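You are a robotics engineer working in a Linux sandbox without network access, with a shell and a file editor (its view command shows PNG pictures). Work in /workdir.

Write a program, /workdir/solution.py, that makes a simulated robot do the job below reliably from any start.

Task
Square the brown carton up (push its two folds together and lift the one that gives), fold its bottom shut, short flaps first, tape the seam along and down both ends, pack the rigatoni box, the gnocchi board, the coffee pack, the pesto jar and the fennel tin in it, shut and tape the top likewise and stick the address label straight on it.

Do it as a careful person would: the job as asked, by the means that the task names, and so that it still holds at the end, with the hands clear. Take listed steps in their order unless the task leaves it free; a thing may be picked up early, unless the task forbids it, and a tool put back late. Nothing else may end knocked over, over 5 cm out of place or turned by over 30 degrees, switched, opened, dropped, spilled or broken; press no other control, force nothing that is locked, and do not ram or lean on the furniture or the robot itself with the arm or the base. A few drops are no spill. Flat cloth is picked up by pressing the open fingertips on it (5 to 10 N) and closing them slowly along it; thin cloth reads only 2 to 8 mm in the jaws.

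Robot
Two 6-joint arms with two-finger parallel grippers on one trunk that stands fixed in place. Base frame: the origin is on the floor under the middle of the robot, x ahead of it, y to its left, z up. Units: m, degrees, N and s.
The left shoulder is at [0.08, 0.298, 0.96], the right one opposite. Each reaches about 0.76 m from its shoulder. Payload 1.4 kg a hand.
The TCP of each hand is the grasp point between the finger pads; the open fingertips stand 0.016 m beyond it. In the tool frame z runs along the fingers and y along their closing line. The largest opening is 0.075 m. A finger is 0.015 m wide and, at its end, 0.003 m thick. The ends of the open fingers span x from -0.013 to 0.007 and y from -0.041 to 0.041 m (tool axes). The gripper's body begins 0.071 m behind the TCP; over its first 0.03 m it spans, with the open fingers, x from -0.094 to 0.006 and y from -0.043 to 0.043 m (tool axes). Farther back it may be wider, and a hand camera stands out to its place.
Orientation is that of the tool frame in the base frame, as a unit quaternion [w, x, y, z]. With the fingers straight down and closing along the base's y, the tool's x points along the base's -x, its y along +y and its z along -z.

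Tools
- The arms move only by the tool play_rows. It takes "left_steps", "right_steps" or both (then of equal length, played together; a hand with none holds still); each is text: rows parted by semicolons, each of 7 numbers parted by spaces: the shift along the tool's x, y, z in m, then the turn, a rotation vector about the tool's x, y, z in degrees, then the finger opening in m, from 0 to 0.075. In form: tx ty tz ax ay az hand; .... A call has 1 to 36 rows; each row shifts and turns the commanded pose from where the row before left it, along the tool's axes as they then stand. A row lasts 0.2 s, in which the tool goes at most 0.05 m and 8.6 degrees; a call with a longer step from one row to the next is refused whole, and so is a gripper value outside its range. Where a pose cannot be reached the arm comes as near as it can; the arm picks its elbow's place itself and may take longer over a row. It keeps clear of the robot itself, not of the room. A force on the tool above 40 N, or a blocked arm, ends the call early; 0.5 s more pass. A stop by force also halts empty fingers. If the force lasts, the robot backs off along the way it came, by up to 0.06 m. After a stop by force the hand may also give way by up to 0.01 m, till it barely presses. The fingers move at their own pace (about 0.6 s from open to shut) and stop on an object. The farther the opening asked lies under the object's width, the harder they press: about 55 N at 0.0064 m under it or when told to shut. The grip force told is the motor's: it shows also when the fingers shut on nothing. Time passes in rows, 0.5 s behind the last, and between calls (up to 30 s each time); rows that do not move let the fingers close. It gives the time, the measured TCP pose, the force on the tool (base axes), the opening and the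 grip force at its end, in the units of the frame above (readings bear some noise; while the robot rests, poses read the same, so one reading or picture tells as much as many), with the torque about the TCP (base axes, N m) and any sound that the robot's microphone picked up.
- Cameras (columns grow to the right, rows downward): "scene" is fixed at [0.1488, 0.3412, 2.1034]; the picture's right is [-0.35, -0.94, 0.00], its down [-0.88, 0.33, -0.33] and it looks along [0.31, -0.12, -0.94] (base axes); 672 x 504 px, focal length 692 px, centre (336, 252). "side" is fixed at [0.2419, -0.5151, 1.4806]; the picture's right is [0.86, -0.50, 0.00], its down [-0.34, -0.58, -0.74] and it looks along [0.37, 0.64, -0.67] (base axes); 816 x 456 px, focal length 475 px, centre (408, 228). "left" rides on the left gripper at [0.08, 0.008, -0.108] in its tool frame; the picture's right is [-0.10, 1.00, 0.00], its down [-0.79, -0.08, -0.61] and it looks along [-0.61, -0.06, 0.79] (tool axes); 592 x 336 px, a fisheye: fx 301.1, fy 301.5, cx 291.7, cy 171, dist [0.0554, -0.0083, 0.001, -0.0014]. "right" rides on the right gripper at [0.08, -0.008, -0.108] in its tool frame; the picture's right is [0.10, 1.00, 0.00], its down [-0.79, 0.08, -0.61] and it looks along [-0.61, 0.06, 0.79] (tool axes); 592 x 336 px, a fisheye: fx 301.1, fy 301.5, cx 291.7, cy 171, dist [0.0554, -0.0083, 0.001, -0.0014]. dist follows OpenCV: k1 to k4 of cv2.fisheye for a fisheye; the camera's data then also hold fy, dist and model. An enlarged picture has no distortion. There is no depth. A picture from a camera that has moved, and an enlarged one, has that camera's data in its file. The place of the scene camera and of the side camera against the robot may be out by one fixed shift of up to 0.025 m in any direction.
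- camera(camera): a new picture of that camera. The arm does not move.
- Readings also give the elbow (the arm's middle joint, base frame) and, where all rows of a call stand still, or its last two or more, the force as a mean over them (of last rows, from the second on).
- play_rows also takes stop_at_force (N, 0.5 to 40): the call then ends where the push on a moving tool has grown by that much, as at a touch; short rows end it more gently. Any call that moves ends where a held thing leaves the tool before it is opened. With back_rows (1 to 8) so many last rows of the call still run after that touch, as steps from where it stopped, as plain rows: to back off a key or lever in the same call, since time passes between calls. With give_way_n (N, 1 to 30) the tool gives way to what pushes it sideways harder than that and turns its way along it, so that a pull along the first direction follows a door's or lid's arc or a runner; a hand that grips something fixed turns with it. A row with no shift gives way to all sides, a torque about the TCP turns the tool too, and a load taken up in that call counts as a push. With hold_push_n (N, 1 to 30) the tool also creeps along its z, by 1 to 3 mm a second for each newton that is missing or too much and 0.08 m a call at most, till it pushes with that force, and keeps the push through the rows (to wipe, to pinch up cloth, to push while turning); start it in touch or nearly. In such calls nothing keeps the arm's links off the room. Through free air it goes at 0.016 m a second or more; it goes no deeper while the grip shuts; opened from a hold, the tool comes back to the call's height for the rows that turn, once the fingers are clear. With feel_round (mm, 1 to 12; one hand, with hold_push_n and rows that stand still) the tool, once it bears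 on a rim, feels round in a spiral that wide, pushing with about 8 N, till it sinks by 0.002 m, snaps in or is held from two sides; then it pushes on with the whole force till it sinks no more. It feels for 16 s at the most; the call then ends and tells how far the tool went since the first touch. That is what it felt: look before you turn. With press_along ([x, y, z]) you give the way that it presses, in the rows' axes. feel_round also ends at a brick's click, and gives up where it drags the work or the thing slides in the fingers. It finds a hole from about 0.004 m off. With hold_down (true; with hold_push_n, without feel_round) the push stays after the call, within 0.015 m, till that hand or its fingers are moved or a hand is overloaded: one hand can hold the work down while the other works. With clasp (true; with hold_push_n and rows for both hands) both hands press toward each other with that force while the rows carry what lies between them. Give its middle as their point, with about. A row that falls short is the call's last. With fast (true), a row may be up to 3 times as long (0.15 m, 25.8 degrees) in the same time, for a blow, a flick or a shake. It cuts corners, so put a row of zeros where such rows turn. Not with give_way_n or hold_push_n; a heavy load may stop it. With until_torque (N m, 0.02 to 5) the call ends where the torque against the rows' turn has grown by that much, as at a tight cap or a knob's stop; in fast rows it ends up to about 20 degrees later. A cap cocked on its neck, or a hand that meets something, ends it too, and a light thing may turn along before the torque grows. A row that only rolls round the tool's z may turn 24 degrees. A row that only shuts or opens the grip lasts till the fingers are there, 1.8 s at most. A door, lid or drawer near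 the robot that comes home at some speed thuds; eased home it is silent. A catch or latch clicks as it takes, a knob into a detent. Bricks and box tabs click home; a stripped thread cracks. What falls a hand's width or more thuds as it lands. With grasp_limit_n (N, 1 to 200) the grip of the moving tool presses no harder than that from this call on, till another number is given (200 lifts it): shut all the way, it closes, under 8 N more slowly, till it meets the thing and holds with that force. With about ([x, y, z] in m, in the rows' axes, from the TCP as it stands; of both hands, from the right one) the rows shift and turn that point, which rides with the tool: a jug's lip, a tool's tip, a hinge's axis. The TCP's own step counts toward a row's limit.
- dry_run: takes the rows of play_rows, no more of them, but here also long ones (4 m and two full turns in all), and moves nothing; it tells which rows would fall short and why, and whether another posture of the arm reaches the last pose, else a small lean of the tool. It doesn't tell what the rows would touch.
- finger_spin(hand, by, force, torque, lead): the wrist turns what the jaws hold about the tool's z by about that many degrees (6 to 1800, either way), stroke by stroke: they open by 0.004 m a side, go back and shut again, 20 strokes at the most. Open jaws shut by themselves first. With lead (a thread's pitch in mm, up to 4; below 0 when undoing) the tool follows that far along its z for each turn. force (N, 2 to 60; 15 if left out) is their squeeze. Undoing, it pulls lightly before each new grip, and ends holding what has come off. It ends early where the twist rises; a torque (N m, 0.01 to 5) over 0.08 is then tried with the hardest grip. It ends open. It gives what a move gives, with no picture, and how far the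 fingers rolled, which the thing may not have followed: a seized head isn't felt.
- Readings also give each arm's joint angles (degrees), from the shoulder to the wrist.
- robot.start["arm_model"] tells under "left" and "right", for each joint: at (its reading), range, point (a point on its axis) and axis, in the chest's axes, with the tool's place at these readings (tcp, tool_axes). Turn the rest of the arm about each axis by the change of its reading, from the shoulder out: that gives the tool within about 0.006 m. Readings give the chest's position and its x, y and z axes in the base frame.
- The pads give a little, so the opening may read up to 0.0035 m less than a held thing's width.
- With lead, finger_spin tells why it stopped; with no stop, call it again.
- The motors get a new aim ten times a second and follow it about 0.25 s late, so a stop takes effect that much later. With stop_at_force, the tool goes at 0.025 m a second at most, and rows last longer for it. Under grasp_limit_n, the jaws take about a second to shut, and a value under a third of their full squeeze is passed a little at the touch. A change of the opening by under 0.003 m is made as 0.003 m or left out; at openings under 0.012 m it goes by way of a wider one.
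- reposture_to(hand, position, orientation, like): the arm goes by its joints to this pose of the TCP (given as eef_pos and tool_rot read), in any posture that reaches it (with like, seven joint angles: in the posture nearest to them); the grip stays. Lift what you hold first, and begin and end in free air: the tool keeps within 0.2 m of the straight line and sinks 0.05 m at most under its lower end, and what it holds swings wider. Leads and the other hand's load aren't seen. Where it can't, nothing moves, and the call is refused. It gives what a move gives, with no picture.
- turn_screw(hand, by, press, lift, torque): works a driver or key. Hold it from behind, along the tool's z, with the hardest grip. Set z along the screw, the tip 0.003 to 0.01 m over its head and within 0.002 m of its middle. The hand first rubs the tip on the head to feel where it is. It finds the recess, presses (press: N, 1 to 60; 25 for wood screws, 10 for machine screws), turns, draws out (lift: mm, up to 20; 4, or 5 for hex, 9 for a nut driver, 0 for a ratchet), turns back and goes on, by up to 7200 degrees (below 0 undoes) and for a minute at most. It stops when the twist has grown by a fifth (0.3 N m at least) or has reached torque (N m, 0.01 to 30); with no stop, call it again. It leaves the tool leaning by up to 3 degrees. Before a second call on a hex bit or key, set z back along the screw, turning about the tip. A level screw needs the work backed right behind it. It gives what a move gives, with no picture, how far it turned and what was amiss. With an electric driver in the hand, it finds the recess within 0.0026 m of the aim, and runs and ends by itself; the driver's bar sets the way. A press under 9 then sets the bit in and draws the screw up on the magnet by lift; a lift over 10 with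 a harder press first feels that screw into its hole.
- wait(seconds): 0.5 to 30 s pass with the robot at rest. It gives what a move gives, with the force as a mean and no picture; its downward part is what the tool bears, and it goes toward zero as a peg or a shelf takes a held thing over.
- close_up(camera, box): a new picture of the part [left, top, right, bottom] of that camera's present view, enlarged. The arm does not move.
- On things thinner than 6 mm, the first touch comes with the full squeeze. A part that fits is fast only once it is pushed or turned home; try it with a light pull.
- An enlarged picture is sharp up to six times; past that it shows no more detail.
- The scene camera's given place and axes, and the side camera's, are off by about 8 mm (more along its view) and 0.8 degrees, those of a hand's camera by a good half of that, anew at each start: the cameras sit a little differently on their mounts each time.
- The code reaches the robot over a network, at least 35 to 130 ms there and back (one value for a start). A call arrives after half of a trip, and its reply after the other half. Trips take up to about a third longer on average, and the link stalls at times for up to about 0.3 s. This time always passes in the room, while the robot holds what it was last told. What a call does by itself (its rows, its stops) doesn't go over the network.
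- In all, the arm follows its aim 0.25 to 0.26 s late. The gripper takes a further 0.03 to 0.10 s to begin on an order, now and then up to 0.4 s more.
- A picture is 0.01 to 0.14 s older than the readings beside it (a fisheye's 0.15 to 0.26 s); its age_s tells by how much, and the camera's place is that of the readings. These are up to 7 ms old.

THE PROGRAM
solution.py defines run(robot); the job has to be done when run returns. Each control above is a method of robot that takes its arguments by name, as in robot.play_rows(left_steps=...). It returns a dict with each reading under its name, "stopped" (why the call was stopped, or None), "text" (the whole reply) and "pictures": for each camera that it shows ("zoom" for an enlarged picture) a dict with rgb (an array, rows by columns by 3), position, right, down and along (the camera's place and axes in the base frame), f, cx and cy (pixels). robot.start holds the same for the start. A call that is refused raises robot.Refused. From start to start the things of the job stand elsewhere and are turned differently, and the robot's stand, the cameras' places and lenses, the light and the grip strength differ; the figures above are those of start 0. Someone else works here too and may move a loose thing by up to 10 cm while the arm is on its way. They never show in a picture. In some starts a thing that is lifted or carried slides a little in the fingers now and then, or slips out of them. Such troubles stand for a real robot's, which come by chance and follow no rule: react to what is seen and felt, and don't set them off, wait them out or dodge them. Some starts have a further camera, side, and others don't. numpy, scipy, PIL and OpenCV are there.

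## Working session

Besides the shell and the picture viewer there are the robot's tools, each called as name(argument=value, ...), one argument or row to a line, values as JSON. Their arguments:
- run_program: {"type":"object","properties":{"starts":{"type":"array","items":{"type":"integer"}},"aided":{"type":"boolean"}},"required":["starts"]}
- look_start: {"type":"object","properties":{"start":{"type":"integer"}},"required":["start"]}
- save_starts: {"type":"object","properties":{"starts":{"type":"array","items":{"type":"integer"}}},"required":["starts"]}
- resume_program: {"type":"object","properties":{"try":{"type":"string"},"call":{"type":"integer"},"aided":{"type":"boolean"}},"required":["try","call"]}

Start 0 reads:
time_s: 0.0
left_eef_pos: [0.2925, 0.2669, 0.9664]
left_tool_rot: [0.0, 0.003, 1.0, 0.004]
left_ft_force: [-1.1, 0.8, 1.0]
left_moment: [-0.02, -0.01, -0.02]
left_grip_width: 0.075
left_gripper_force: 0.1
left_joint angles: [7.1, 1.5, 0.0, 106.2, 72.3, 90.4, 6.8]
left_elbow: [0.087, 0.297, 1.2239]
right_eef_pos: [0.2733, -0.0072, 0.967]
right_tool_rot: [0.0, -0.002, 1.0, 0.004]
right_ft_force: [0.2, 0.2, 0.4]
right_moment: [0.0, 0.02, -0.01]
right_grip_width: 0.075
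right_gripper_force: 0.1
right_joint angles: [48.6, 26.2, 0.0, 75.2, 78.2, 89.7, 48.4]
right_elbow: [0.1501, -0.1981, 1.1969]
chest position: [-0.0001, -0.0, 0.96]
chest axes: [[1.0, -0.0002, 0.0], [0.0002, 1.0, 0.0], [0.0, 0.0, 1.0]]
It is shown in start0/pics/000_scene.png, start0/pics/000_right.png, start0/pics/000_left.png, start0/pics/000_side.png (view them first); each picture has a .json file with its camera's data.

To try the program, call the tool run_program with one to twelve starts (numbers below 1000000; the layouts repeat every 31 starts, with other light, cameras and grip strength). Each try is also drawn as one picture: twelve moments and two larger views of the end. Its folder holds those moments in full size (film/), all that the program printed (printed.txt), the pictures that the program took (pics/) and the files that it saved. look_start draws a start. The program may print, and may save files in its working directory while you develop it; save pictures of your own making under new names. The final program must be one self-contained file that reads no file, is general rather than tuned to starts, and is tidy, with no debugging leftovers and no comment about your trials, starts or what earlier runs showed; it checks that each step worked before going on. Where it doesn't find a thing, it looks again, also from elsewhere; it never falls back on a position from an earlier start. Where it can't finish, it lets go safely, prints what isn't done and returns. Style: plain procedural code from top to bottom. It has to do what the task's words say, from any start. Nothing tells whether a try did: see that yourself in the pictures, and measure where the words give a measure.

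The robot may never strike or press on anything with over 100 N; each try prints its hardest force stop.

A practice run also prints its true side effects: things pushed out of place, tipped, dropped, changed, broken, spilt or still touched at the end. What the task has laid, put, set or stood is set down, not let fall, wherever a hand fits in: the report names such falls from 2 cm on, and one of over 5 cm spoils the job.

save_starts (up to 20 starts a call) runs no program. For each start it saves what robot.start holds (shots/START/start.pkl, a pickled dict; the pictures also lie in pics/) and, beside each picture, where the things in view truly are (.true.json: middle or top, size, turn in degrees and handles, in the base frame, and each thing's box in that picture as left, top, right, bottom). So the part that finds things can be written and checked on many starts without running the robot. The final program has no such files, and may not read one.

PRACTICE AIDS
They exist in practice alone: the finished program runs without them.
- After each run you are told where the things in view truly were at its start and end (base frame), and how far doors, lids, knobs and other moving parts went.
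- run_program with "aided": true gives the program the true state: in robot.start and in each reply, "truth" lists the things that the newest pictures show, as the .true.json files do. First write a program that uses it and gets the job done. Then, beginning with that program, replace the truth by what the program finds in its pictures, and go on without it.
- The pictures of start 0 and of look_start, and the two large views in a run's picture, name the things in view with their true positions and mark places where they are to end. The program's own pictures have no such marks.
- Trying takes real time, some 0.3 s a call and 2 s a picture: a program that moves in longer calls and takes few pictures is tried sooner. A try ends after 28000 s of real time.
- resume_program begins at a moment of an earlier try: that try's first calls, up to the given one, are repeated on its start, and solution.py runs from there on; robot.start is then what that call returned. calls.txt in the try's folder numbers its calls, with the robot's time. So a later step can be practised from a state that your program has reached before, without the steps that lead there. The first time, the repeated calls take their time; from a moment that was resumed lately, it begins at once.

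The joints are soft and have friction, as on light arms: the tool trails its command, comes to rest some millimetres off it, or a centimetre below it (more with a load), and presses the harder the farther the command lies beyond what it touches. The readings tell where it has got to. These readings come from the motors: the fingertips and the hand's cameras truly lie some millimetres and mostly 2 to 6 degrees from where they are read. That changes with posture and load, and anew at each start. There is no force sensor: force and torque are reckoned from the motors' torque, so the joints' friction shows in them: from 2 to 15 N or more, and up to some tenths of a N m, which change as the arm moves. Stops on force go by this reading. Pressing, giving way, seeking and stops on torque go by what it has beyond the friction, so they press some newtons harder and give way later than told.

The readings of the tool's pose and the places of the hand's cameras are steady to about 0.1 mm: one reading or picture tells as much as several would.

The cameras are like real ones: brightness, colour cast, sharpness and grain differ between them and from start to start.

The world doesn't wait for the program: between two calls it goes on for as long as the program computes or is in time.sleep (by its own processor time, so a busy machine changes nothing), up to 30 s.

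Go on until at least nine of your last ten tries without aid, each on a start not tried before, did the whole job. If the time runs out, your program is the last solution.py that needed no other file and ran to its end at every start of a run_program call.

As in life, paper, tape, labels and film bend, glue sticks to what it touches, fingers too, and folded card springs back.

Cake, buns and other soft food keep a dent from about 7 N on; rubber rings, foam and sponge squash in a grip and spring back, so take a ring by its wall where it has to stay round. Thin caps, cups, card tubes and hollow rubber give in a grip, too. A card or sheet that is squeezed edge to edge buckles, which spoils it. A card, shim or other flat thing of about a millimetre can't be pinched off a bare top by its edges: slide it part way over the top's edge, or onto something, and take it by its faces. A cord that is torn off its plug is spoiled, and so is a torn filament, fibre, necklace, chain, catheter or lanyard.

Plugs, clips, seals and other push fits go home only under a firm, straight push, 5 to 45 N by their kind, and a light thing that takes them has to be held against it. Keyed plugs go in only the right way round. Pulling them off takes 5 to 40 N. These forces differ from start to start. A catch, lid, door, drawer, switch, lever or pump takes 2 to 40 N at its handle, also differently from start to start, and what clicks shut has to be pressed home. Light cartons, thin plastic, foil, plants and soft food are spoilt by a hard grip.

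```bash
cd /workdir; ls -laR . | head -100; nproc; free -g; python3 -c "import numpy, scipy, cv2, PIL; print(numpy.__version__, scipy.__version__, cv2.__version__, PIL.__version__)"; python3 --version
```

```text
.:
total 16
drwxr-xr-x  4 agent agent 4096 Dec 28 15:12 .
drwxr-xr-x 22 root  root  4096 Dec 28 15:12 ..
drwxr-xr-x  2 agent agent 4096 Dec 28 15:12 pics
drwxr-xr-x  3 agent agent 4096 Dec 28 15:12 start0

./pics:
total 8
drwxr-xr-x 2 agent agent 4096 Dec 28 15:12 .
drwxr-xr-x 4 agent agent 4096 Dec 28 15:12 ..

./start0:
total 12
drwxr-xr-x 3 agent agent 4096 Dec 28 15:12 .
drwxr-xr-x 4 agent agent 4096 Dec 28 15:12 ..
drwxr-xr-x 2 agent agent 4096 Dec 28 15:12 pics

./start0/pics:
total 1644
drwxr-xr-x 2 agent agent   4096 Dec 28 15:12 .
drwxr-xr-x 3 agent agent   4096 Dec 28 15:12 ..
-rw-r--r-- 1 agent agent    273 Jan  1  1970 000_left.json
-rw-r--r-- 1 agent agent 279046 Jan  1  1970 000_left.png
-rw-r--r-- 1 agent agent    274 Jan  1  1970 000_right.json
-rw-r--r-- 1 agent agent 238144 Jan  1  1970 000_right.png
-rw-r--r-- 1 agent agent    198 Jan  1  1970 000_scene.json
-rw-r--r-- 1 agent agent 560546 Jan  1  1970 000_scene.png
-rw-r--r-- 1 agent agent    197 Jan  1  1970 000_side.json
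-rw-r--r-- 1 agent agent 572202 Jan  1  1970 000_side.png
2
               total        used        free      shared  buff/cache   available
Mem:               3           0           3           0           0           3
Swap:              0           0           0
2.3.5 1.16.1 4.12.0 12.3.0
Python 3.13.15
```

View /workdir/start0/pics/000_scene.png

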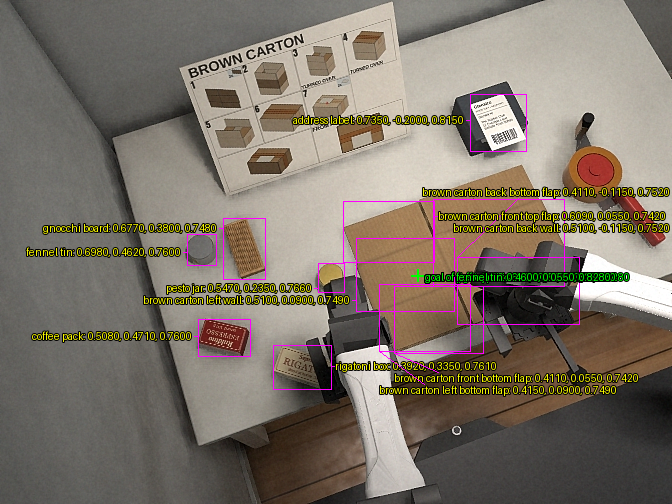

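View /workdir/start0/pics/000_side.png

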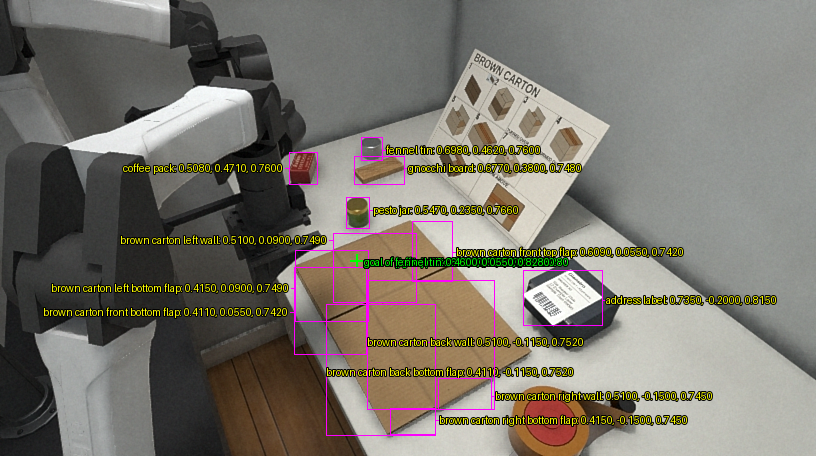

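View /workdir/start0/pics/000_left.png

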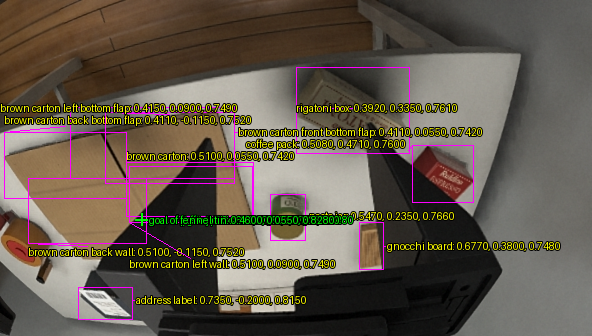

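View /workdir/start0/pics/000_right.png

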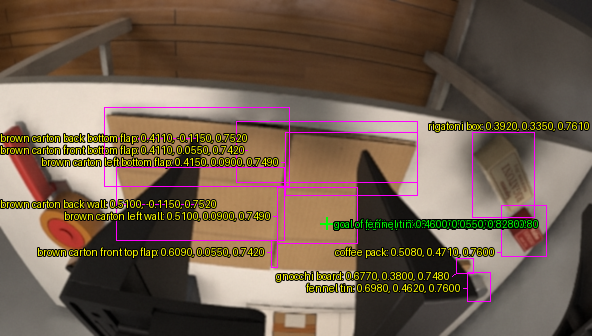

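save_starts(
  starts=[0,1,2,3,4,5,6,7,8,9,10,11,12,13,14,15],
)

```text
shots/0: start.pkl, pics/000_scene.true.json, pics/000_right.true.json, pics/000_left.true.json, pics/000_side.true.json
shots/1: start.pkl, pics/000_scene.true.json, pics/000_right.true.json, pics/000_left.true.json, pics/000_side.true.json
shots/2: start.pkl, pics/000_scene.true.json, pics/000_right.true.json, pics/000_left.true.json, pics/000_side.true.json
shots/3: start.pkl, pics/000_scene.true.json, pics/000_right.true.json, pics/000_left.true.json, pics/000_side.true.json
shots/4: start.pkl, pics/000_scene.true.json, pics/000_right.true.json, pics/000_left.true.json, pics/000_side.true.json
shots/5: start.pkl, pics/000_scene.true.json, pics/000_right.true.json, pics/000_left.true.json, pics/000_side.true.json
shots/6: start.pkl, pics/000_scene.true.json, pics/000_right.true.json, pics/000_left.true.json, pics/000_side.true.json
shots/7: start.pkl, pics/000_scene.true.json, pics/000_right.true.json, pics/000_left.true.json, pics/000_side.true.json
shots/8: start.pkl, pics/000_scene.true.json, pics/000_right.true.json, pics/000_left.true.json, pics/000_side.true.json
shots/9: start.pkl, pics/000_scene.true.json, pics/000_right.true.json, pics/000_left.true.json, pics/000_side.true.json
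shots/10: start.pkl, pics/000_scene.true.json, pics/000_right.true.json, pics/000_left.true.json, pics/000_side.true.json
shots/11: start.pkl, pics/000_scene.true.json, pics/000_right.true.json, pics/000_left.true.json, pics/000_side.true.json
shots/12: start.pkl, pics/000_scene.true.json, pics/000_right.true.json, pics/000_left.true.json, pics/000_side.true.json
shots/13: start.pkl, pics/000_scene.true.json, pics/000_right.true.json, pics/000_left.true.json, pics/000_side.true.json
shots/14: start.pkl, pics/000_scene.true.json, pics/000_right.true.json, pics/000_left.true.json, pics/000_side.true.json
shots/15: start.pkl, pics/000_scene.true.json, pics/000_right.true.json, pics/000_left.true.json, pics/000_side.true.json
```

```bash
cd /workdir; cat start0/pics/*.json; ls -R shots | head -40; cat shots/0/pics/*scene*.true.json
```

```text
{"position": [0.2121, 0.2744, 1.0748], "right": [0.1009, 0.9949, 0.006], "down": [0.7866, -0.0834, 0.6117], "along": [0.6091, -0.057, -0.7911], "f": 301.1, "cx": 291.7, "cy": 171.0, "fy": 301.5, "dist": [0.0554, -0.0083, 0.001, -0.0014], "model": "fisheye", "age_s": 0.244}{"position": [0.1935, -0.0181, 1.0754], "right": [-0.1021, 0.9947, 0.0081], "down": [0.7869, 0.0758, 0.6123], "along": [0.6085, 0.0689, -0.7906], "f": 301.1, "cx": 291.7, "cy": 171.0, "fy": 301.5, "dist": [0.0554, -0.0083, 0.001, -0.0014], "model": "fisheye", "age_s": 0.23}{"position": [0.1488, 0.3412, 2.1034], "right": [-0.3461, -0.9382, 0.0], "down": [-0.8847, 0.3264, -0.3328], "along": [0.3123, -0.1152, -0.943], "f": 692.4, "cx": 336.0, "cy": 252.0, "age_s": 0.101}{"position": [0.2419, -0.5151, 1.4806], "right": [0.8633, -0.5047, 0.0], "down": [-0.3397, -0.581, -0.7396], "along": [0.3733, 0.6385, -0.673], "f": 474.7, "cx": 408.0, "cy": 228.0, "age_s": 0.085}shots:
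0
1
10
11
12
13
14
15
2
3
4
5
6
7
8
9

shots/0:
pics
start.pkl

shots/0/pics:
000_left.json
000_left.png
000_left.true.json
000_right.json
000_right.png
000_right.true.json
000_scene.json
000_scene.png
000_scene.true.json
000_side.json
000_side.png
000_side.true.json

shots/1:
pics
start.pkl

{"time_s": 0.0, "things": [{"name": "brown carton", "centre": [0.51, 0.055, 0.742], "size": [0.24, 0.111, 0.004], "yaw": -90.0, "tilt": 0, "foot_top_z": [0.74, 0.743]}, {"name": "rigatoni box", "centre": [0.392, 0.335, 0.761], "size": [0.125, 0.052, 0.042], "yaw": -127.0, "tilt": 0, "foot_top_z": [0.74, 0.782], "box": [273, 345, 331, 389]}, {"name": "brown carton inside", "top": [0.46, 0.055, 0.828], "size": [0.228, 0.158], "yaw": -90.0}, {"name": "gnocchi board", "centre": [0.677, 0.38, 0.748], "size": [0.12, 0.052, 0.016], "yaw": -179.0, "tilt": 0, "foot_top_z": [0.74, 0.756], "box": [223, 218, 265, 279]}, {"name": "coffee pack", "centre": [0.508, 0.471, 0.76], "size": [0.085, 0.05, 0.04], "yaw": 57.0, "tilt": 0, "foot_top_z": [0.74, 0.78], "box": [198, 319, 250, 356]}, {"name": "pesto jar", "centre": [0.547, 0.235, 0.766], "size": [0.05, 0.05, 0.053], "yaw": -143.0, "tilt": 0, "foot_top_z": [0.74, 0.793], "box": [318, 263, 344, 292]}, {"name": "fennel tin", "centre": [0.698, 0.462, 0.76], "size": [0.054, 0.054, 0.04], "yaw": 166.0, "tilt": 0, "foot_top_z": [0.74, 0.78], "box": [187, 234, 216, 265]}, {"name": "address label", "centre": [0.735, -0.2, 0.815], "size": [0.076, 0.114, 0.0], "yaw": -90.0, "tilt": 0, "foot_top_z": [0.814, 0.816], "box": [470, 94, 526, 151]}, {"name": "brown carton front bottom flap", "centre": [0.411, 0.055, 0.742], "handles": [[0.376, 0.094, 0.742]], "moves": "turns", "axis": [0.0, 1.0, 0.0], "pivot": [0.454, 0.055, 0.742], "now": 0.0, "shut_open": [90.0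, 0.0], "box": [394, 286, 483, 353]}, {"name": "brown carton back bottom flap", "centre": [0.411, -0.115, 0.752], "handles": [[0.376, -0.154, 0.752]], "moves": "turns", "axis": [0.0, -1.0, 0.0], "pivot": [0.454, -0.115, 0.752], "now": 0.0, "shut_open": [90.0, 0.0], "box": [457, 257, 579, 324]}, {"name": "brown carton left bottom flap", "centre": [0.415, 0.09, 0.749], "handles": [[0.38, 0.063, 0.75]], "moves": "turns", "axis": [0.0, -1.0, 0.03], "pivot": [0.458, 0.09, 0.749], "now": 0.0, "shut_open": [90.0, 0.0], "box": [379, 284, 470, 351]}, {"name": "brown carton right bottom flap", "centre": [0.415, -0.15, 0.745], "handles": [[0.38, -0.123, 0.744]], "moves": "turns", "axis": [0.0, 1.0, -0.03], "pivot": [0.458, -0.15, 0.745], "now": -0.0, "shut_open": [90.0, 0.0]}, {"name": "brown carton back wall", "centre": [0.51, -0.115, 0.752], "moves": "turns", "axis": [-1.0, 0.0, 0.0], "pivot": [0.51, -0.235, 0.75], "now": 178.0, "shut_open": [90.0, 0.0], "box": [433, 199, 564, 286]}, {"name": "brown carton left wall", "centre": [0.51, 0.09, 0.749], "moves": "turns", "axis": [-1.0, 0.0, 0.0], "pivot": [0.51, 0.005, 0.75], "now": 2.0, "shut_open": [90.0, 0.0], "box": [356, 238, 454, 311]}, {"name": "brown carton right wall", "centre": [0.51, -0.15, 0.745], "moves": "turns", "axis": [-1.0, 0.0, 0.0], "pivot": [0.51, -0.065, 0.743], "now": 2.0, "shut_open": [90.0, 0.0]}, {"name": "brown carton front top flap", "centre": [0.609, 0.055, 0.742], "handles": [[0.644, 0.055, 0.742]], "moves": "turns", "axis": [0.0, -1.0, 0.0], "pivot": [0.566, 0.055, 0.742], "now": 0.0, "shut_open": [90.0, 0.0], "box": [343, 201, 434, 262]}]}
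```

```bash
cd /workdir; python3 -c "
import json,pickle
for s in [0,1]:
  names={}
  for c in ['scene','side','left','right']:
    for t in json.load(open(f'shots/{s}/pics/000_{c}.true.json'))['things']:
      t.pop('box',None); names[t['name']]=t
  for n,t in names.items(): print(t)
  print()
d=pickle.load(open('shots/0/start.pkl','rb'))
for k,v in d.items():
  if k!='pictures': print(k,':',v)
print({k:{a:(b if a!='rgb' else b.shape) for a,b in v.items()} for k,v in d['pictures'].items()})
"
```

```text
{'name': 'brown carton', 'centre': [0.51, 0.055, 0.742], 'size': [0.24, 0.111, 0.004], 'yaw': -90.0, 'tilt': 0, 'foot_top_z': [0.74, 0.743]}
{'name': 'rigatoni box', 'centre': [0.392, 0.335, 0.761], 'size': [0.125, 0.052, 0.042], 'yaw': -127.0, 'tilt': 0, 'foot_top_z': [0.74, 0.782]}
{'name': 'brown carton inside', 'top': [0.46, 0.055, 0.828], 'size': [0.228, 0.158], 'yaw': -90.0}
{'name': 'gnocchi board', 'centre': [0.677, 0.38, 0.748], 'size': [0.12, 0.052, 0.016], 'yaw': -179.0, 'tilt': 0, 'foot_top_z': [0.74, 0.756]}
{'name': 'coffee pack', 'centre': [0.508, 0.471, 0.76], 'size': [0.085, 0.05, 0.04], 'yaw': 57.0, 'tilt': 0, 'foot_top_z': [0.74, 0.78]}
{'name': 'pesto jar', 'centre': [0.547, 0.235, 0.766], 'size': [0.05, 0.05, 0.053], 'yaw': -143.0, 'tilt': 0, 'foot_top_z': [0.74, 0.793]}
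{'name': 'fennel tin', 'centre': [0.698, 0.462, 0.76], 'size': [0.054, 0.054, 0.04], 'yaw': 166.0, 'tilt': 0, 'foot_top_z': [0.74, 0.78]}
{'name': 'address label', 'centre': [0.735, -0.2, 0.815], 'size': [0.076, 0.114, 0.0], 'yaw': -90.0, 'tilt': 0, 'foot_top_z': [0.814, 0.816]}
{'name': 'brown carton front bottom flap', 'centre': [0.411, 0.055, 0.742], 'handles': [[0.376, 0.094, 0.742]], 'moves': 'turns', 'axis': [0.0, 1.0, 0.0], 'pivot': [0.454, 0.055, 0.742], 'now': 0.0, 'shut_open': [90.0, 0.0]}
{'name': 'brown carton back bottom flap', 'centre': [0.411, -0.115, 0.752], 'handles': [[0.376, -0.154, 0.752]], 'moves': 'turns', 'axis': [0.0, -1.0, 0.0], 'pivot': [0.454, -0.115, 0.752], 'now': 0.0, 'shut_open': [90.0, 0.0]}
{'name': 'brown carton left bottom flap', 'centre': [0.415, 0.09, 0.749], 'handles': [[0.38, 0.063, 0.75]], 'moves': 'turns', 'axis': [0.0, -1.0, 0.03], 'pivot': [0.458, 0.09, 0.749], 'now': 0.0, 'shut_open': [90.0, 0.0]}
{'name': 'brown carton right bottom flap', 'centre': [0.415, -0.15, 0.745], 'handles': [[0.38, -0.123, 0.744]], 'moves': 'turns', 'axis': [0.0, 1.0, -0.03], 'pivot': [0.458, -0.15, 0.745], 'now': -0.0, 'shut_open': [90.0, 0.0]}
{'name': 'brown carton back wall', 'centre': [0.51, -0.115, 0.752], 'moves': 'turns', 'axis': [-1.0, 0.0, 0.0], 'pivot': [0.51, -0.235, 0.75], 'now': 178.0, 'shut_open': [90.0, 0.0]}
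{'name': 'brown carton left wall', 'centre': [0.51, 0.09, 0.749], 'moves': 'turns', 'axis': [-1.0, 0.0, 0.0], 'pivot': [0.51, 0.005, 0.75], 'now': 2.0, 'shut_open': [90.0, 0.0]}
{'name': 'brown carton right wall', 'centre': [0.51, -0.15, 0.745], 'moves': 'turns', 'axis': [-1.0, 0.0, 0.0], 'pivot': [0.51, -0.065, 0.743], 'now': 2.0, 'shut_open': [90.0, 0.0]}
{'name': 'brown carton front top flap', 'centre': [0.609, 0.055, 0.742], 'handles': [[0.644, 0.055, 0.742]], 'moves': 'turns', 'axis': [0.0, -1.0, 0.0], 'pivot': [0.566, 0.055, 0.742], 'now': 0.0, 'shut_open': [90.0, 0.0]}

{'name': 'rigatoni box', 'centre': [0.505, 0.079, 0.761], 'size': [0.125, 0.052, 0.042], 'yaw': 39.0, 'tilt': 0, 'foot_top_z': [0.74, 0.782]}
{'name': 'brown carton inside', 'top': [0.46, -0.125, 0.828], 'size': [0.228, 0.158], 'yaw': -88.0}
{'name': 'gnocchi board', 'centre': [0.48, 0.347, 0.748], 'size': [0.12, 0.052, 0.016], 'yaw': -112.0, 'tilt': 0, 'foot_top_z': [0.74, 0.756]}
{'name': 'coffee pack', 'centre': [0.428, 0.199, 0.76], 'size': [0.085, 0.05, 0.04], 'yaw': -94.0, 'tilt': 0, 'foot_top_z': [0.74, 0.78]}
{'name': 'pesto jar', 'centre': [0.628, 0.146, 0.766], 'size': [0.05, 0.05, 0.053], 'yaw': -86.0, 'tilt': 0, 'foot_top_z': [0.74, 0.793]}
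{'name': 'fennel tin', 'centre': [0.58, 0.322, 0.76], 'size': [0.054, 0.054, 0.04], 'yaw': -40.0, 'tilt': 0, 'foot_top_z': [0.74, 0.78]}
{'name': 'address label', 'centre': [0.716, -0.317, 0.815], 'size': [0.076, 0.114, 0.0], 'yaw': -107.0, 'tilt': 0, 'foot_top_z': [0.814, 0.816]}
{'name': 'brown carton left bottom flap', 'centre': [0.413, -0.092, 0.749], 'handles': [[0.379, -0.121, 0.75]], 'moves': 'turns', 'axis': [0.04, -1.0, 0.03], 'pivot': [0.456, -0.09, 0.749], 'now': 0.0, 'shut_open': [90.0, 0.0]}
{'name': 'brown carton front bottom flap', 'centre': [0.411, -0.127, 0.742], 'handles': [[0.374, -0.09, 0.742]], 'moves': 'turns', 'axis': [-0.04, 1.0, 0.0], 'pivot': [0.454, -0.126, 0.742], 'now': 0.0, 'shut_open': [90.0, 0.0]}
{'name': 'brown carton left wall', 'centre': [0.508, -0.088, 0.749], 'moves': 'turns', 'axis': [-1.0, -0.04, 0.0], 'pivot': [0.511, -0.173, 0.75], 'now': 2.0, 'shut_open': [90.0, 0.0]}
{'name': 'brown carton back bottom flap', 'centre': [0.417, -0.297, 0.752], 'handles': [[0.384, -0.337, 0.752]], 'moves': 'turns', 'axis': [0.04, -1.0, 0.0], 'pivot': [0.46, -0.295, 0.752], 'now': 0.0, 'shut_open': [90.0, 0.0]}
{'name': 'brown carton right bottom flap', 'centre': [0.423, -0.332, 0.745], 'handles': [[0.387, -0.306, 0.744]], 'moves': 'turns', 'axis': [-0.04, 1.0, -0.03], 'pivot': [0.466, -0.33, 0.745], 'now': -0.0, 'shut_open': [90.0, 0.0]}
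{'name': 'brown carton back wall', 'centre': [0.516, -0.293, 0.752], 'moves': 'turns', 'axis': [-1.0, -0.04, 0.0], 'pivot': [0.521, -0.413, 0.75], 'now': 178.0, 'shut_open': [90.0, 0.0]}
{'name': 'brown carton left top flap', 'centre': [0.603, -0.085, 0.749], 'handles': [[0.638, -0.083, 0.749]], 'moves': 'turns', 'axis': [-0.04, 1.0, -0.03], 'pivot': [0.56, -0.086, 0.749], 'now': 0.0, 'shut_open': [90.0, 0.0]}
{'name': 'brown carton right wall', 'centre': [0.517, -0.328, 0.745], 'moves': 'turns', 'axis': [-1.0, -0.04, 0.0], 'pivot': [0.514, -0.243, 0.743], 'now': 2.0, 'shut_open': [90.0, 0.0]}
{'name': 'brown carton front top flap', 'centre': [0.608, -0.119, 0.742], 'handles': [[0.643, -0.118, 0.742]], 'moves': 'turns', 'axis': [0.04, -1.0, 0.0], 'pivot': [0.565, -0.121, 0.742], 'now': 0.0, 'shut_open': [90.0, 0.0]}

stopped : None
text : time_s: 0.0
left_eef_pos: [0.2925, 0.2669, 0.9664]
left_tool_rot: [0.0, 0.003, 1.0, 0.004]
left_ft_force: [-1.1, 0.8, 1.0]
left_moment: [-0.02, -0.01, -0.02]
left_grip_width: 0.075
left_gripper_force: 0.1
left_joint angles: [7.1, 1.5, 0.0, 106.2, 72.3, 90.4, 6.8]
left_elbow: [0.087, 0.297, 1.2239]
right_eef_pos: [0.2733, -0.0072, 0.967]
right_tool_rot: [0.0, -0.002, 1.0, 0.004]
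right_ft_force: [0.2, 0.2, 0.4]
right_moment: [0.0, 0.02, -0.01]
right_grip_width: 0.075
right_gripper_force: 0.1
right_joint angles: [48.6, 26.2, 0.0, 75.2, 78.2, 89.7, 48.4]
right_elbow: [0.1501, -0.1981, 1.1969]
chest position: [-0.0001, -0.0, 0.96]
chest axes: [[1.0, -0.0002, 0.0], [0.0002, 1.0, 0.0], [0.0, 0.0, 1.0]]
time_s : 0.0
left_eef_pos : [0.2925, 0.2669, 0.9664]
left_tool_rot : [0.0, 0.003, 1.0, 0.004]
left_ft_force : [-1.1, 0.8, 1.0]
left_moment : [-0.02, -0.01, -0.02]
left_grip_width : 0.075
left_gripper_force : 0.1
left_joint angles : [7.1, 1.5, 0.0, 106.2, 72.3, 90.4, 6.8]
left_elbow : [0.087, 0.297, 1.2239]
right_eef_pos : [0.2733, -0.0072, 0.967]
right_tool_rot : [0.0, -0.002, 1.0, 0.004]
right_ft_force : [0.2, 0.2, 0.4]
right_moment : [0.0, 0.02, -0.01]
right_grip_width : 0.075
right_gripper_force : 0.1
right_joint angles : [48.6, 26.2, 0.0, 75.2, 78.2, 89.7, 48.4]
right_elbow : [0.1501, -0.1981, 1.1969]
chest position : [-0.0001, -0.0, 0.96]
chest axes : [[1.0, -0.0002, 0.0], [0.0002, 1.0, 0.0], [0.0, 0.0, 1.0]]
arm_model : {'left': {'at': [7.09, 1.46, 0.0, 106.19, 72.34, 90.35, 6.81], 'range': [[-148.0, 173.0], [-88.0, 118.0], [0.0, 0.0], [2.0, 175.0], [-88.0, 88.0], [2.0, 178.0], [-118.0, 118.0]], 'point': [[0.06, 0.3, -0.0409], [0.0798, 0.2975, 0.0], [0.0798, 0.2975, 0.0], [0.0865, 0.2967, 0.2639], [0.3363, 0.2656, 0.2468], [0.3755, 0.2607, 0.1728], [0.3363, 0.2658, 0.1375]], 'axis': [[0.0, 0.0, -1.0], [0.1235, 0.9923, 0.0], [0.0, 0.0, 0.0], [0.1235, 0.9923, 0.0], [0.1235, 0.9923, 0.0], [0.9923, -0.1235, 0.0], [-0.0008, -0.0061, 1.0]], 'slides': [False, False, False, False, False, False, False], 'tcp': [0.2924, 0.2669, 0.0064], 'tool_axes': [[-1.0, 0.0049, -0.0008], [0.0049, 1.0, 0.0061], [0.0008, 0.0061, -1.0]]}, 'right': {'at': [48.56, 26.18, 0.0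, 75.2, 78.23, 89.67, 48.39], 'range': [[-148.0, 173.0], [-88.0, 118.0], [0.0, 0.0], [2.0, 175.0], [-88.0, 88.0], [2.0, 178.0], [-118.0, 118.0]], 'point': [[0.06, -0.3, -0.0409], [0.0732, -0.285, 0.0], [0.0732, -0.285, 0.0], [0.1503, -0.1977, 0.2369], [0.3171, -0.0087, 0.2473], [0.3436, 0.0213, 0.1736], [0.3174, -0.008, 0.138]], 'axis': [[0.0, 0.0, 1.0], [-0.7497, 0.6618, 0.0], [0.0, 0.0, 0.0], [-0.7497, 0.6618, 0.0], [-0.7497, 0.6618, 0.0], [-0.6618, -0.7497, -0.0066], [0.0001, 0.0088, -1.0]], 'slides': [False, False, False, False, False, False, False], 'tcp': [0.2734, -0.007, 0.007], 'tool_axes': [[-1.0, -0.0031, -0.0001], [-0.0031, 1.0, 0.0088], [0.0001, 0.0088, -1.0]]}}
{'scene': {'position': array([0.1488, 0.3412, 2.1034]), 'right': array([-0.3461, -0.9382,  0.    ]), 'down': array([-0.8847,  0.3264, -0.3328]), 'along': array([ 0.3123, -0.1152, -0.943 ]), 'f': 692.4, 'cx': 336.0, 'cy': 252.0, 'age_s': 0.101, 'rgb': (504, 672, 3)}, 'right': {'position': array([ 0.1935, -0.0181,  1.0754]), 'right': array([-0.1021,  0.9947,  0.0081]), 'down': array([0.7869, 0.0758, 0.6123]), 'along': array([ 0.6085,  0.0689, -0.7906]), 'f': 301.1, 'cx': 291.7, 'cy': 171.0, 'fy': 301.5, 'dist': array([ 0.0554, -0.0083,  0.001 , -0.0014]), 'model': 'fisheye', 'age_s': 0.23, 'rgb': (336, 592, 3)}, 'left': {'position': array([0.2121, 0.2744, 1.0748]), 'right': array([0.1009, 0.9949, 0.006 ]), 'down': array([ 0.7866, -0.0834,  0.6117]), 'along': array([ 0.6091, -0.057 , -0.7911]), 'f': 301.1, 'cx': 291.7, 'cy': 171.0, 'fy': 301.5, 'dist': array([ 0.0554, -0.0083,  0.001 , -0.0014]), 'model': 'fisheye', 'age_s': 0.244, 'rgb': (336, 592, 3)}, 'side': {'position': array([ 0.2419, -0.5151,  1.4806]), 'right': array([ 0.8633, -0.5047,  0.    ]), 'down': array([-0.3397, -0.581 , -0.7396]), 'along':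 array([ 0.3733,  0.6385, -0.673 ]), 'f': 474.7, 'cx': 408.0, 'cy': 228.0, 'age_s': 0.085, 'rgb': (456, 816, 3)}}
```

```bash
cd /workdir; mkdir -p v; python3 -c "
from PIL import Image
ims=[Image.open(f'shots/{s}/pics/000_scene.png') for s in range(16)]
for k in range(0,16,4):
  W=Image.new('RGB',(672*2,504*2))
  for i in range(4):
    im=ims[k+i]; print(im.size); W.paste(im,((i%2)*672,(i//2)*504))
  W.save(f'v/m{k//4}.png')
"
```

```text
(672, 504)
(672, 504)
(672, 504)
(672, 504)
(672, 504)
(672, 504)
(672, 504)
(672, 504)
(672, 504)
(672, 504)
(672, 504)
(672, 504)
(672, 504)
(672, 504)
(672, 504)
(672, 504)
```

View /workdir/v/m0.png

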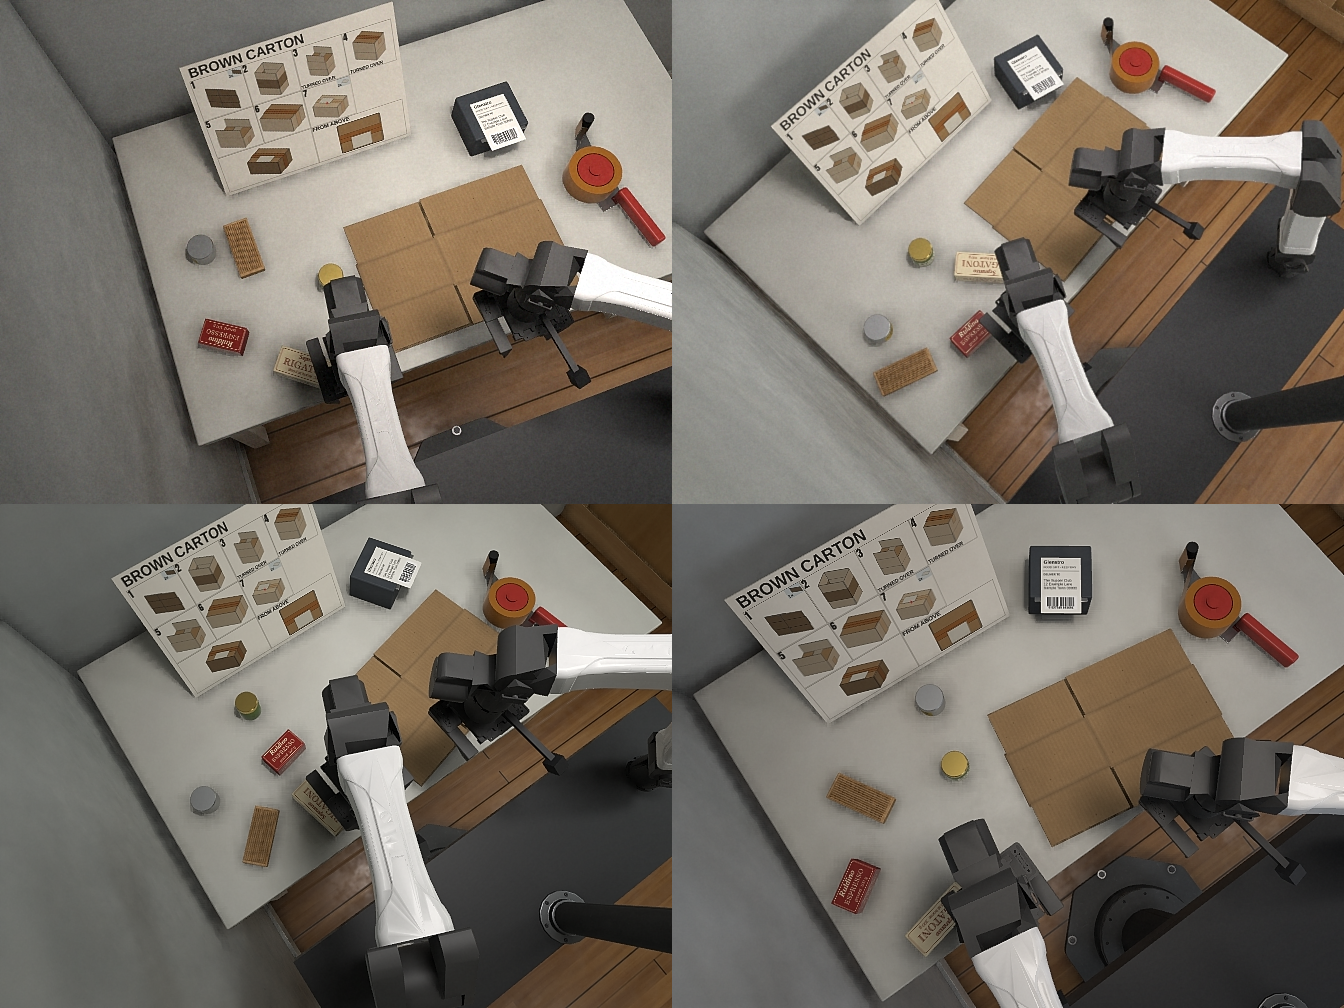

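save_starts(
  starts=[16,17,18,19,20,21,22,23,24,25,26,27,28,29,30],
)

```text
shots/16: start.pkl, pics/000_scene.true.json, pics/000_right.true.json, pics/000_left.true.json, pics/000_side.true.json
shots/17: start.pkl, pics/000_scene.true.json, pics/000_right.true.json, pics/000_left.true.json, pics/000_side.true.json
shots/18: start.pkl, pics/000_scene.true.json, pics/000_right.true.json, pics/000_left.true.json, pics/000_side.true.json
shots/19: start.pkl, pics/000_scene.true.json, pics/000_right.true.json, pics/000_left.true.json, pics/000_side.true.json
shots/20: start.pkl, pics/000_scene.true.json, pics/000_right.true.json, pics/000_left.true.json, pics/000_side.true.json
shots/21: start.pkl, pics/000_scene.true.json, pics/000_right.true.json, pics/000_left.true.json, pics/000_side.true.json
shots/22: start.pkl, pics/000_scene.true.json, pics/000_right.true.json, pics/000_left.true.json, pics/000_side.true.json
shots/23: start.pkl, pics/000_scene.true.json, pics/000_right.true.json, pics/000_left.true.json, pics/000_side.true.json
shots/24: start.pkl, pics/000_scene.true.json, pics/000_right.true.json, pics/000_left.true.json, pics/000_side.true.json
shots/25: start.pkl, pics/000_scene.true.json, pics/000_right.true.json, pics/000_left.true.json, pics/000_side.true.json
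shots/26: start.pkl, pics/000_scene.true.json, pics/000_right.true.json, pics/000_left.true.json, pics/000_side.true.json
shots/27: start.pkl, pics/000_scene.true.json, pics/000_right.true.json, pics/000_left.true.json, pics/000_side.true.json
shots/28: start.pkl, pics/000_scene.true.json, pics/000_right.true.json, pics/000_left.true.json, pics/000_side.true.json
shots/29: start.pkl, pics/000_scene.true.json, pics/000_right.true.json, pics/000_left.true.json, pics/000_side.true.json
shots/30: start.pkl, pics/000_scene.true.json, pics/000_right.true.json, pics/000_left.true.json, pics/000_side.true.json
```

```bash
cd /workdir; cat > tab.py <<'E'
import json,pickle,os,glob
for s in range(31):
  names={}
  for f in glob.glob(f'shots/{s}/pics/*.true.json'):
    for t in json.load(open(f))['things']:
      t.pop('box',None); names[t['name']]=t
  d=pickle.load(open(f'shots/{s}/start.pkl','rb'))
  ins=names['brown carton inside']
  def f(n):
    t=names.get(n)
    return '(%.2f %.2f %4.0f)'%(t['centre'][0],t['centre'][1],t['yaw']) if t else '-'
  print(s,'side' in d['pictures'],ins['top'],ins['size'],ins['yaw'],' '.join(f(n) for n in ['rigatoni box','gnocchi board','coffee pack','pesto jar','fennel tin','address label']), [round(float(x),2) for x in d['pictures']['scene']['position']], d['chest position'])
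  other=[n for n in names if not n.startswith('brown') and n not in ['rigatoni box','gnocchi board','coffee pack','pesto jar','fennel tin','address label']]
  if other: print(other)
E
python3 tab.py
cat > solution.py <<'E'
import numpy as np
from PIL import Image
def run(robot):
    def z(cam,box,name):
        r=robot.close_up(camera=cam,box=box)
        p=r['pictures']['zoom']
        Image.fromarray(p['rgb']).save(name+'.png')
        print(name,p['rgb'].shape,{k:v for k,v in p.items() if k!='rgb'}, r['text'])
    z('scene',[175,0,415,200],'card')
    z('scene',[190,40,310,130],'card1')
    z('scene',[285,10,405,100],'card2')
    z('scene',[200,100,320,190],'card3')
    z('scene',[290,75,410,165],'card4')
    z('scene',[520,100,672,260],'gun')
    z('scene',[430,70,550,170],'label')
    z('side',[420,40,620,250],'cards')
    z('side',[480,350,660,456],'guns')
    z('side',[500,240,640,360],'labels')
    z('side',[260,210,540,450],'carts')
E
```

```text
0 True [0.46, 0.055, 0.828] [0.228, 0.158] -90.0 (0.39 0.34 -127) (0.68 0.38 -179) (0.51 0.47   57) (0.55 0.23 -143) (0.70 0.46  166) (0.73 -0.20  -90) [0.15, 0.34, 2.1] [-0.0001, -0.0, 0.96]
1 True [0.46, -0.125, 0.828] [0.228, 0.158] -88.0 (0.51 0.08   39) (0.48 0.35 -112) (0.43 0.20  -94) (0.63 0.15  -86) (0.58 0.32  -40) (0.72 -0.32 -107) [0.2, 0.32, 2.08] [-0.0001, 0.0001, 0.9601]
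2 True [0.408, -0.061, 0.828] [0.228, 0.158] -77.0 (0.37 0.23   13) (0.40 0.37  -45) (0.52 0.23  -77) (0.66 0.24   39) (0.53 0.43   86) (0.73 -0.21  -58) [0.22, 0.3, 1.73] [-0.0001, 0.0001, 0.9599]
3 True [0.446, -0.006, 0.828] [0.228, 0.158] -100.0 (0.39 0.36  102) (0.66 0.36   31) (0.52 0.45  -57) (0.60 0.18  -52) (0.74 0.15  175) (0.76 -0.17 -126) [0.4, 0.2, 1.79] [0.0, -0.0001, 0.9599]
4 True [0.334, 0.067, 0.828] [0.228, 0.158] -94.0 (0.60 0.28   72) (0.37 0.40   76) (0.59 -0.05  176) (0.58 0.47   62) (0.32 0.29   -2) (0.74 -0.24  -79) [0.16, 0.37, 1.8] [0.0, -0.0001, 0.96]
5 True [0.362, -0.048, 0.828] [0.228, 0.158] -81.0 (0.32 0.29  110) (0.55 0.23   78) (0.48 0.40  135) (0.35 0.15 -111) (0.45 0.22  -18) (0.72 -0.27  -60) [0.75, 0.09, 1.8] [-0.0, -0.0, 0.96]
6 True [0.425, -0.091, 0.828] [0.228, 0.158] -114.0 (0.41 0.20  -72) (0.56 0.33    3) (0.30 0.32  -29) (0.47 0.08  148) (0.56 0.22   62) (0.73 -0.33 -105) [0.7, -0.11, 2.14] [0.0003, 0.0001, 0.96]
7 True [0.372, -0.113, 0.828] [0.228, 0.158] -101.0 (0.37 0.14 -170) (0.42 0.26    7) (0.63 -0.04 -127) (0.57 0.33 -179) (0.57 0.21  171) (0.68 -0.37 -107) [0.1, 0.31, 2.09] [0.0, 0.0001, 0.9601]
8 True [0.36, -0.095, 0.828] [0.228, 0.158] -90.0 (0.37 0.26  108) (0.60 0.08  179) (0.48 0.12  -81) (0.65 -0.06    5) (0.59 0.35  -11) (0.64 -0.35  -90) [0.58, 0.12, 2.16] [-0.0001, -0.0001, 0.96]
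9 True [0.36, -0.045, 0.828] [0.228, 0.158] -90.0 (0.59 0.32   10) (0.46 0.44   12) (0.39 0.34  -20) (0.60 0.14   67) (0.62 0.01 -145) (0.64 -0.30  -90) [0.28, 0.19, 1.8] [0.0001, 0.0001, 0.9601]
['red tape gun']
10 True [0.442, 0.057, 0.828] [0.228, 0.158] -90.0 (0.40 0.31  -62) (0.67 0.44 -103) (0.52 0.25  -53) (0.35 0.43  137) (0.58 0.43   -8) (0.81 -0.19 -117) [0.56, 0.06, 1.85] [0.0001, 0.0, 0.96]
11 True [0.41, 0.055, 0.828] [0.228, 0.158] -90.0 (0.42 0.46   96) (0.65 0.26 -138) (0.64 0.40  -99) (0.37 0.30  -78) (0.50 0.32  101) (0.69 -0.20  -90) [0.68, 0.3, 1.78] [-0.0001, -0.0001, 0.9597]
12 True [0.375, -0.101, 0.828] [0.228, 0.158] -84.0 (0.63 0.29  133) (0.41 0.35 -166) (0.62 0.14 -126) (0.67 -0.05 -176) (0.47 0.20   58) (0.80 -0.29 -123) [0.63, 0.1, 1.84] [-0.0002, -0.0, 0.9599]
13 True [0.425, -0.035, 0.828] [0.228, 0.158] -79.0 (0.34 0.19  -87) (0.48 0.46 -173) (0.62 0.37   23) (0.57 0.20 -112) (0.40 0.36  102) (0.76 -0.20  -67) [0.29, 0.27, 1.78] [0.0, -0.0001, 0.9601]
14 True [0.425, 0.036, 0.828] [0.228, 0.158] -84.0 (0.46 0.32  -91) (0.69 0.19  -21) (0.66 0.32  -80) (0.47 0.46  -75) (0.56 0.47   50) (0.82 -0.25 -104) [0.34, 0.19, 1.86] [-0.0, 0.0001, 0.9598]
15 True [0.419, -0.068, 0.828] [0.228, 0.158] -99.0 (0.39 0.32  -46) (0.59 0.20   91) (0.50 0.15 -122) (0.33 0.20  -19) (0.49 0.29   89) (0.71 -0.29  -96) [0.51, 0.11, 2.14] [-0.0001, 0.0001, 0.96]
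16 True [0.212, -0.184, 0.828] [0.228, 0.158] -133.0 (0.50 -0.18 -166) (0.62 -0.07   -2) (0.33 -0.46  -22) (0.40 -0.08 -112) (0.28 0.02  -90) (0.25 -0.57 -153) [0.07, -0.01, 1.82] [0.0, -0.0001, 0.9602]
['label feeder', 'leaflet']
17 True [0.41, -0.095, 0.828] [0.228, 0.158] -90.0 (0.35 0.26  -20) (0.55 0.35 -142) (0.66 -0.05   80) (0.44 0.15   81) (0.65 0.18   77) (0.69 -0.35  -90) [0.31, 0.15, 1.82] [0.0, -0.0001, 0.96]
18 True [0.31, -0.045, 0.828] [0.228, 0.158] -90.0 (0.33 0.35   -4) (0.41 0.44  -10) (0.46 0.28    2) (0.55 0.27  -76) (0.34 0.12 -124) (0.58 -0.30  -90) [0.11, 0.06, 1.81] [0.0, -0.0002, 0.96]
19 True [0.337, -0.103, 0.828] [0.228, 0.158] -88.0 (0.34 0.20  -10) (0.31 0.35 -131) (0.46 0.23  -64) (0.28 0.12  -96) (0.44 0.35  -88) (0.59 -0.34  -85) [0.04, 0.01, 1.46] [-0.0, -0.0001, 0.9601]
20 True [0.347, -0.067, 0.828] [0.228, 0.158] -87.0 (0.47 0.36 -157) (0.63 0.38   40) (0.54 0.19  -38) (0.42 0.16   30) (0.34 0.26 -136) (0.72 -0.28  -59) [0.25, 0.29, 1.81] [0.0, 0.0, 0.9601]
21 True [0.387, -0.05, 0.828] [0.228, 0.158] -87.0 (0.37 0.26 -119) (0.56 0.34  122) (0.49 0.21   66) (0.36 0.14  112) (0.59 0.21  -52) (0.71 -0.30  -91) [0.65, 0.05, 1.81] [-0.0001, -0.0002, 0.9598]
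22 True [0.362, 0.047, 0.828] [0.228, 0.158] -70.0 (0.62 0.21   69) (0.45 0.34 -155) (0.59 0.39    7) (0.30 0.32   14) (0.53 0.25 -178) (0.73 -0.18 -124) [0.35, 0.01, 1.77] [0.0, -0.0, 0.96]
['red tape gun']
23 True [0.346, -0.057, 0.828] [0.228, 0.158] -73.0 (0.57 0.18   -2) (0.61 0.32 -105) (0.62 -0.01   81) (0.34 0.41  -47) (0.37 0.19  125) (0.67 -0.32  -73) [0.07, 0.12, 2.16] [-0.0001, -0.0001, 0.96]
24 True [0.286, -0.018, 0.828] [0.228, 0.158] -95.0 (0.29 0.16  180) (0.23 0.32  111) (0.51 0.19  -92) (0.49 0.32   31) (0.34 0.31   -9) (0.57 -0.27  -75) [0.14, -0.13, 1.8] [0.0003, 0.0002, 0.96]
25 True [0.421, -0.02, 0.828] [0.228, 0.158] -76.0 (0.41 0.34   80) (0.59 0.37  -26) (0.72 -0.00  -43) (0.74 0.33 -153) (0.69 0.14  159) (0.79 -0.25  -65) [0.62, -0.0, 1.84] [-0.0, 0.0002, 0.9599]
26 True [0.309, -0.147, 0.828] [0.228, 0.158] -74.0 (0.51 0.10   82) (0.46 0.34    0) (0.46 0.22 -164) (0.36 0.13 -124) (0.35 0.24 -154) (0.70 -0.34 -104) [0.23, -0.12, 1.81] [-0.0, -0.0001, 0.96]
27 True [0.397, 0.027, 0.828] [0.228, 0.158] -84.0 (0.30 0.36   91) (0.64 0.42   78) (0.45 0.43  168) (0.47 0.22   53) (0.30 0.22  -64) (0.72 -0.20 -115) [0.56, -0.08, 1.84] [-0.0001, -0.0, 0.9601]
28 True [0.333, 0.012, 0.828] [0.228, 0.158] -62.0 (0.66 0.34   91) (0.35 0.26  -65) (0.58 0.11  -71) (0.51 0.34  -14) (0.50 0.45  -93) (0.72 -0.21  -85) [0.2, 0.24, 1.8] [-0.0, 0.0001, 0.9599]
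29 True [0.354, -0.082, 0.828] [0.228, 0.158] -91.0 (0.39 0.30 -100) (0.57 0.22 -112) (0.37 0.17 -128) (0.62 -0.04  113) (0.34 0.42 -180) (0.69 -0.29  -99) [0.1, 0.1, 2.17] [-0.0002, 0.0002, 0.96]
30 True [0.47, 0.046, 0.828] [0.228, 0.158] -126.0 (0.33 0.18  -66) (0.45 0.26  -84) (0.51 0.44  -73) (0.63 0.26   22) (0.54 0.29   83) (0.60 -0.22  -90) [0.28, 0.18, 1.79] [-0.0, -0.0, 0.96]
['red tape gun']
```

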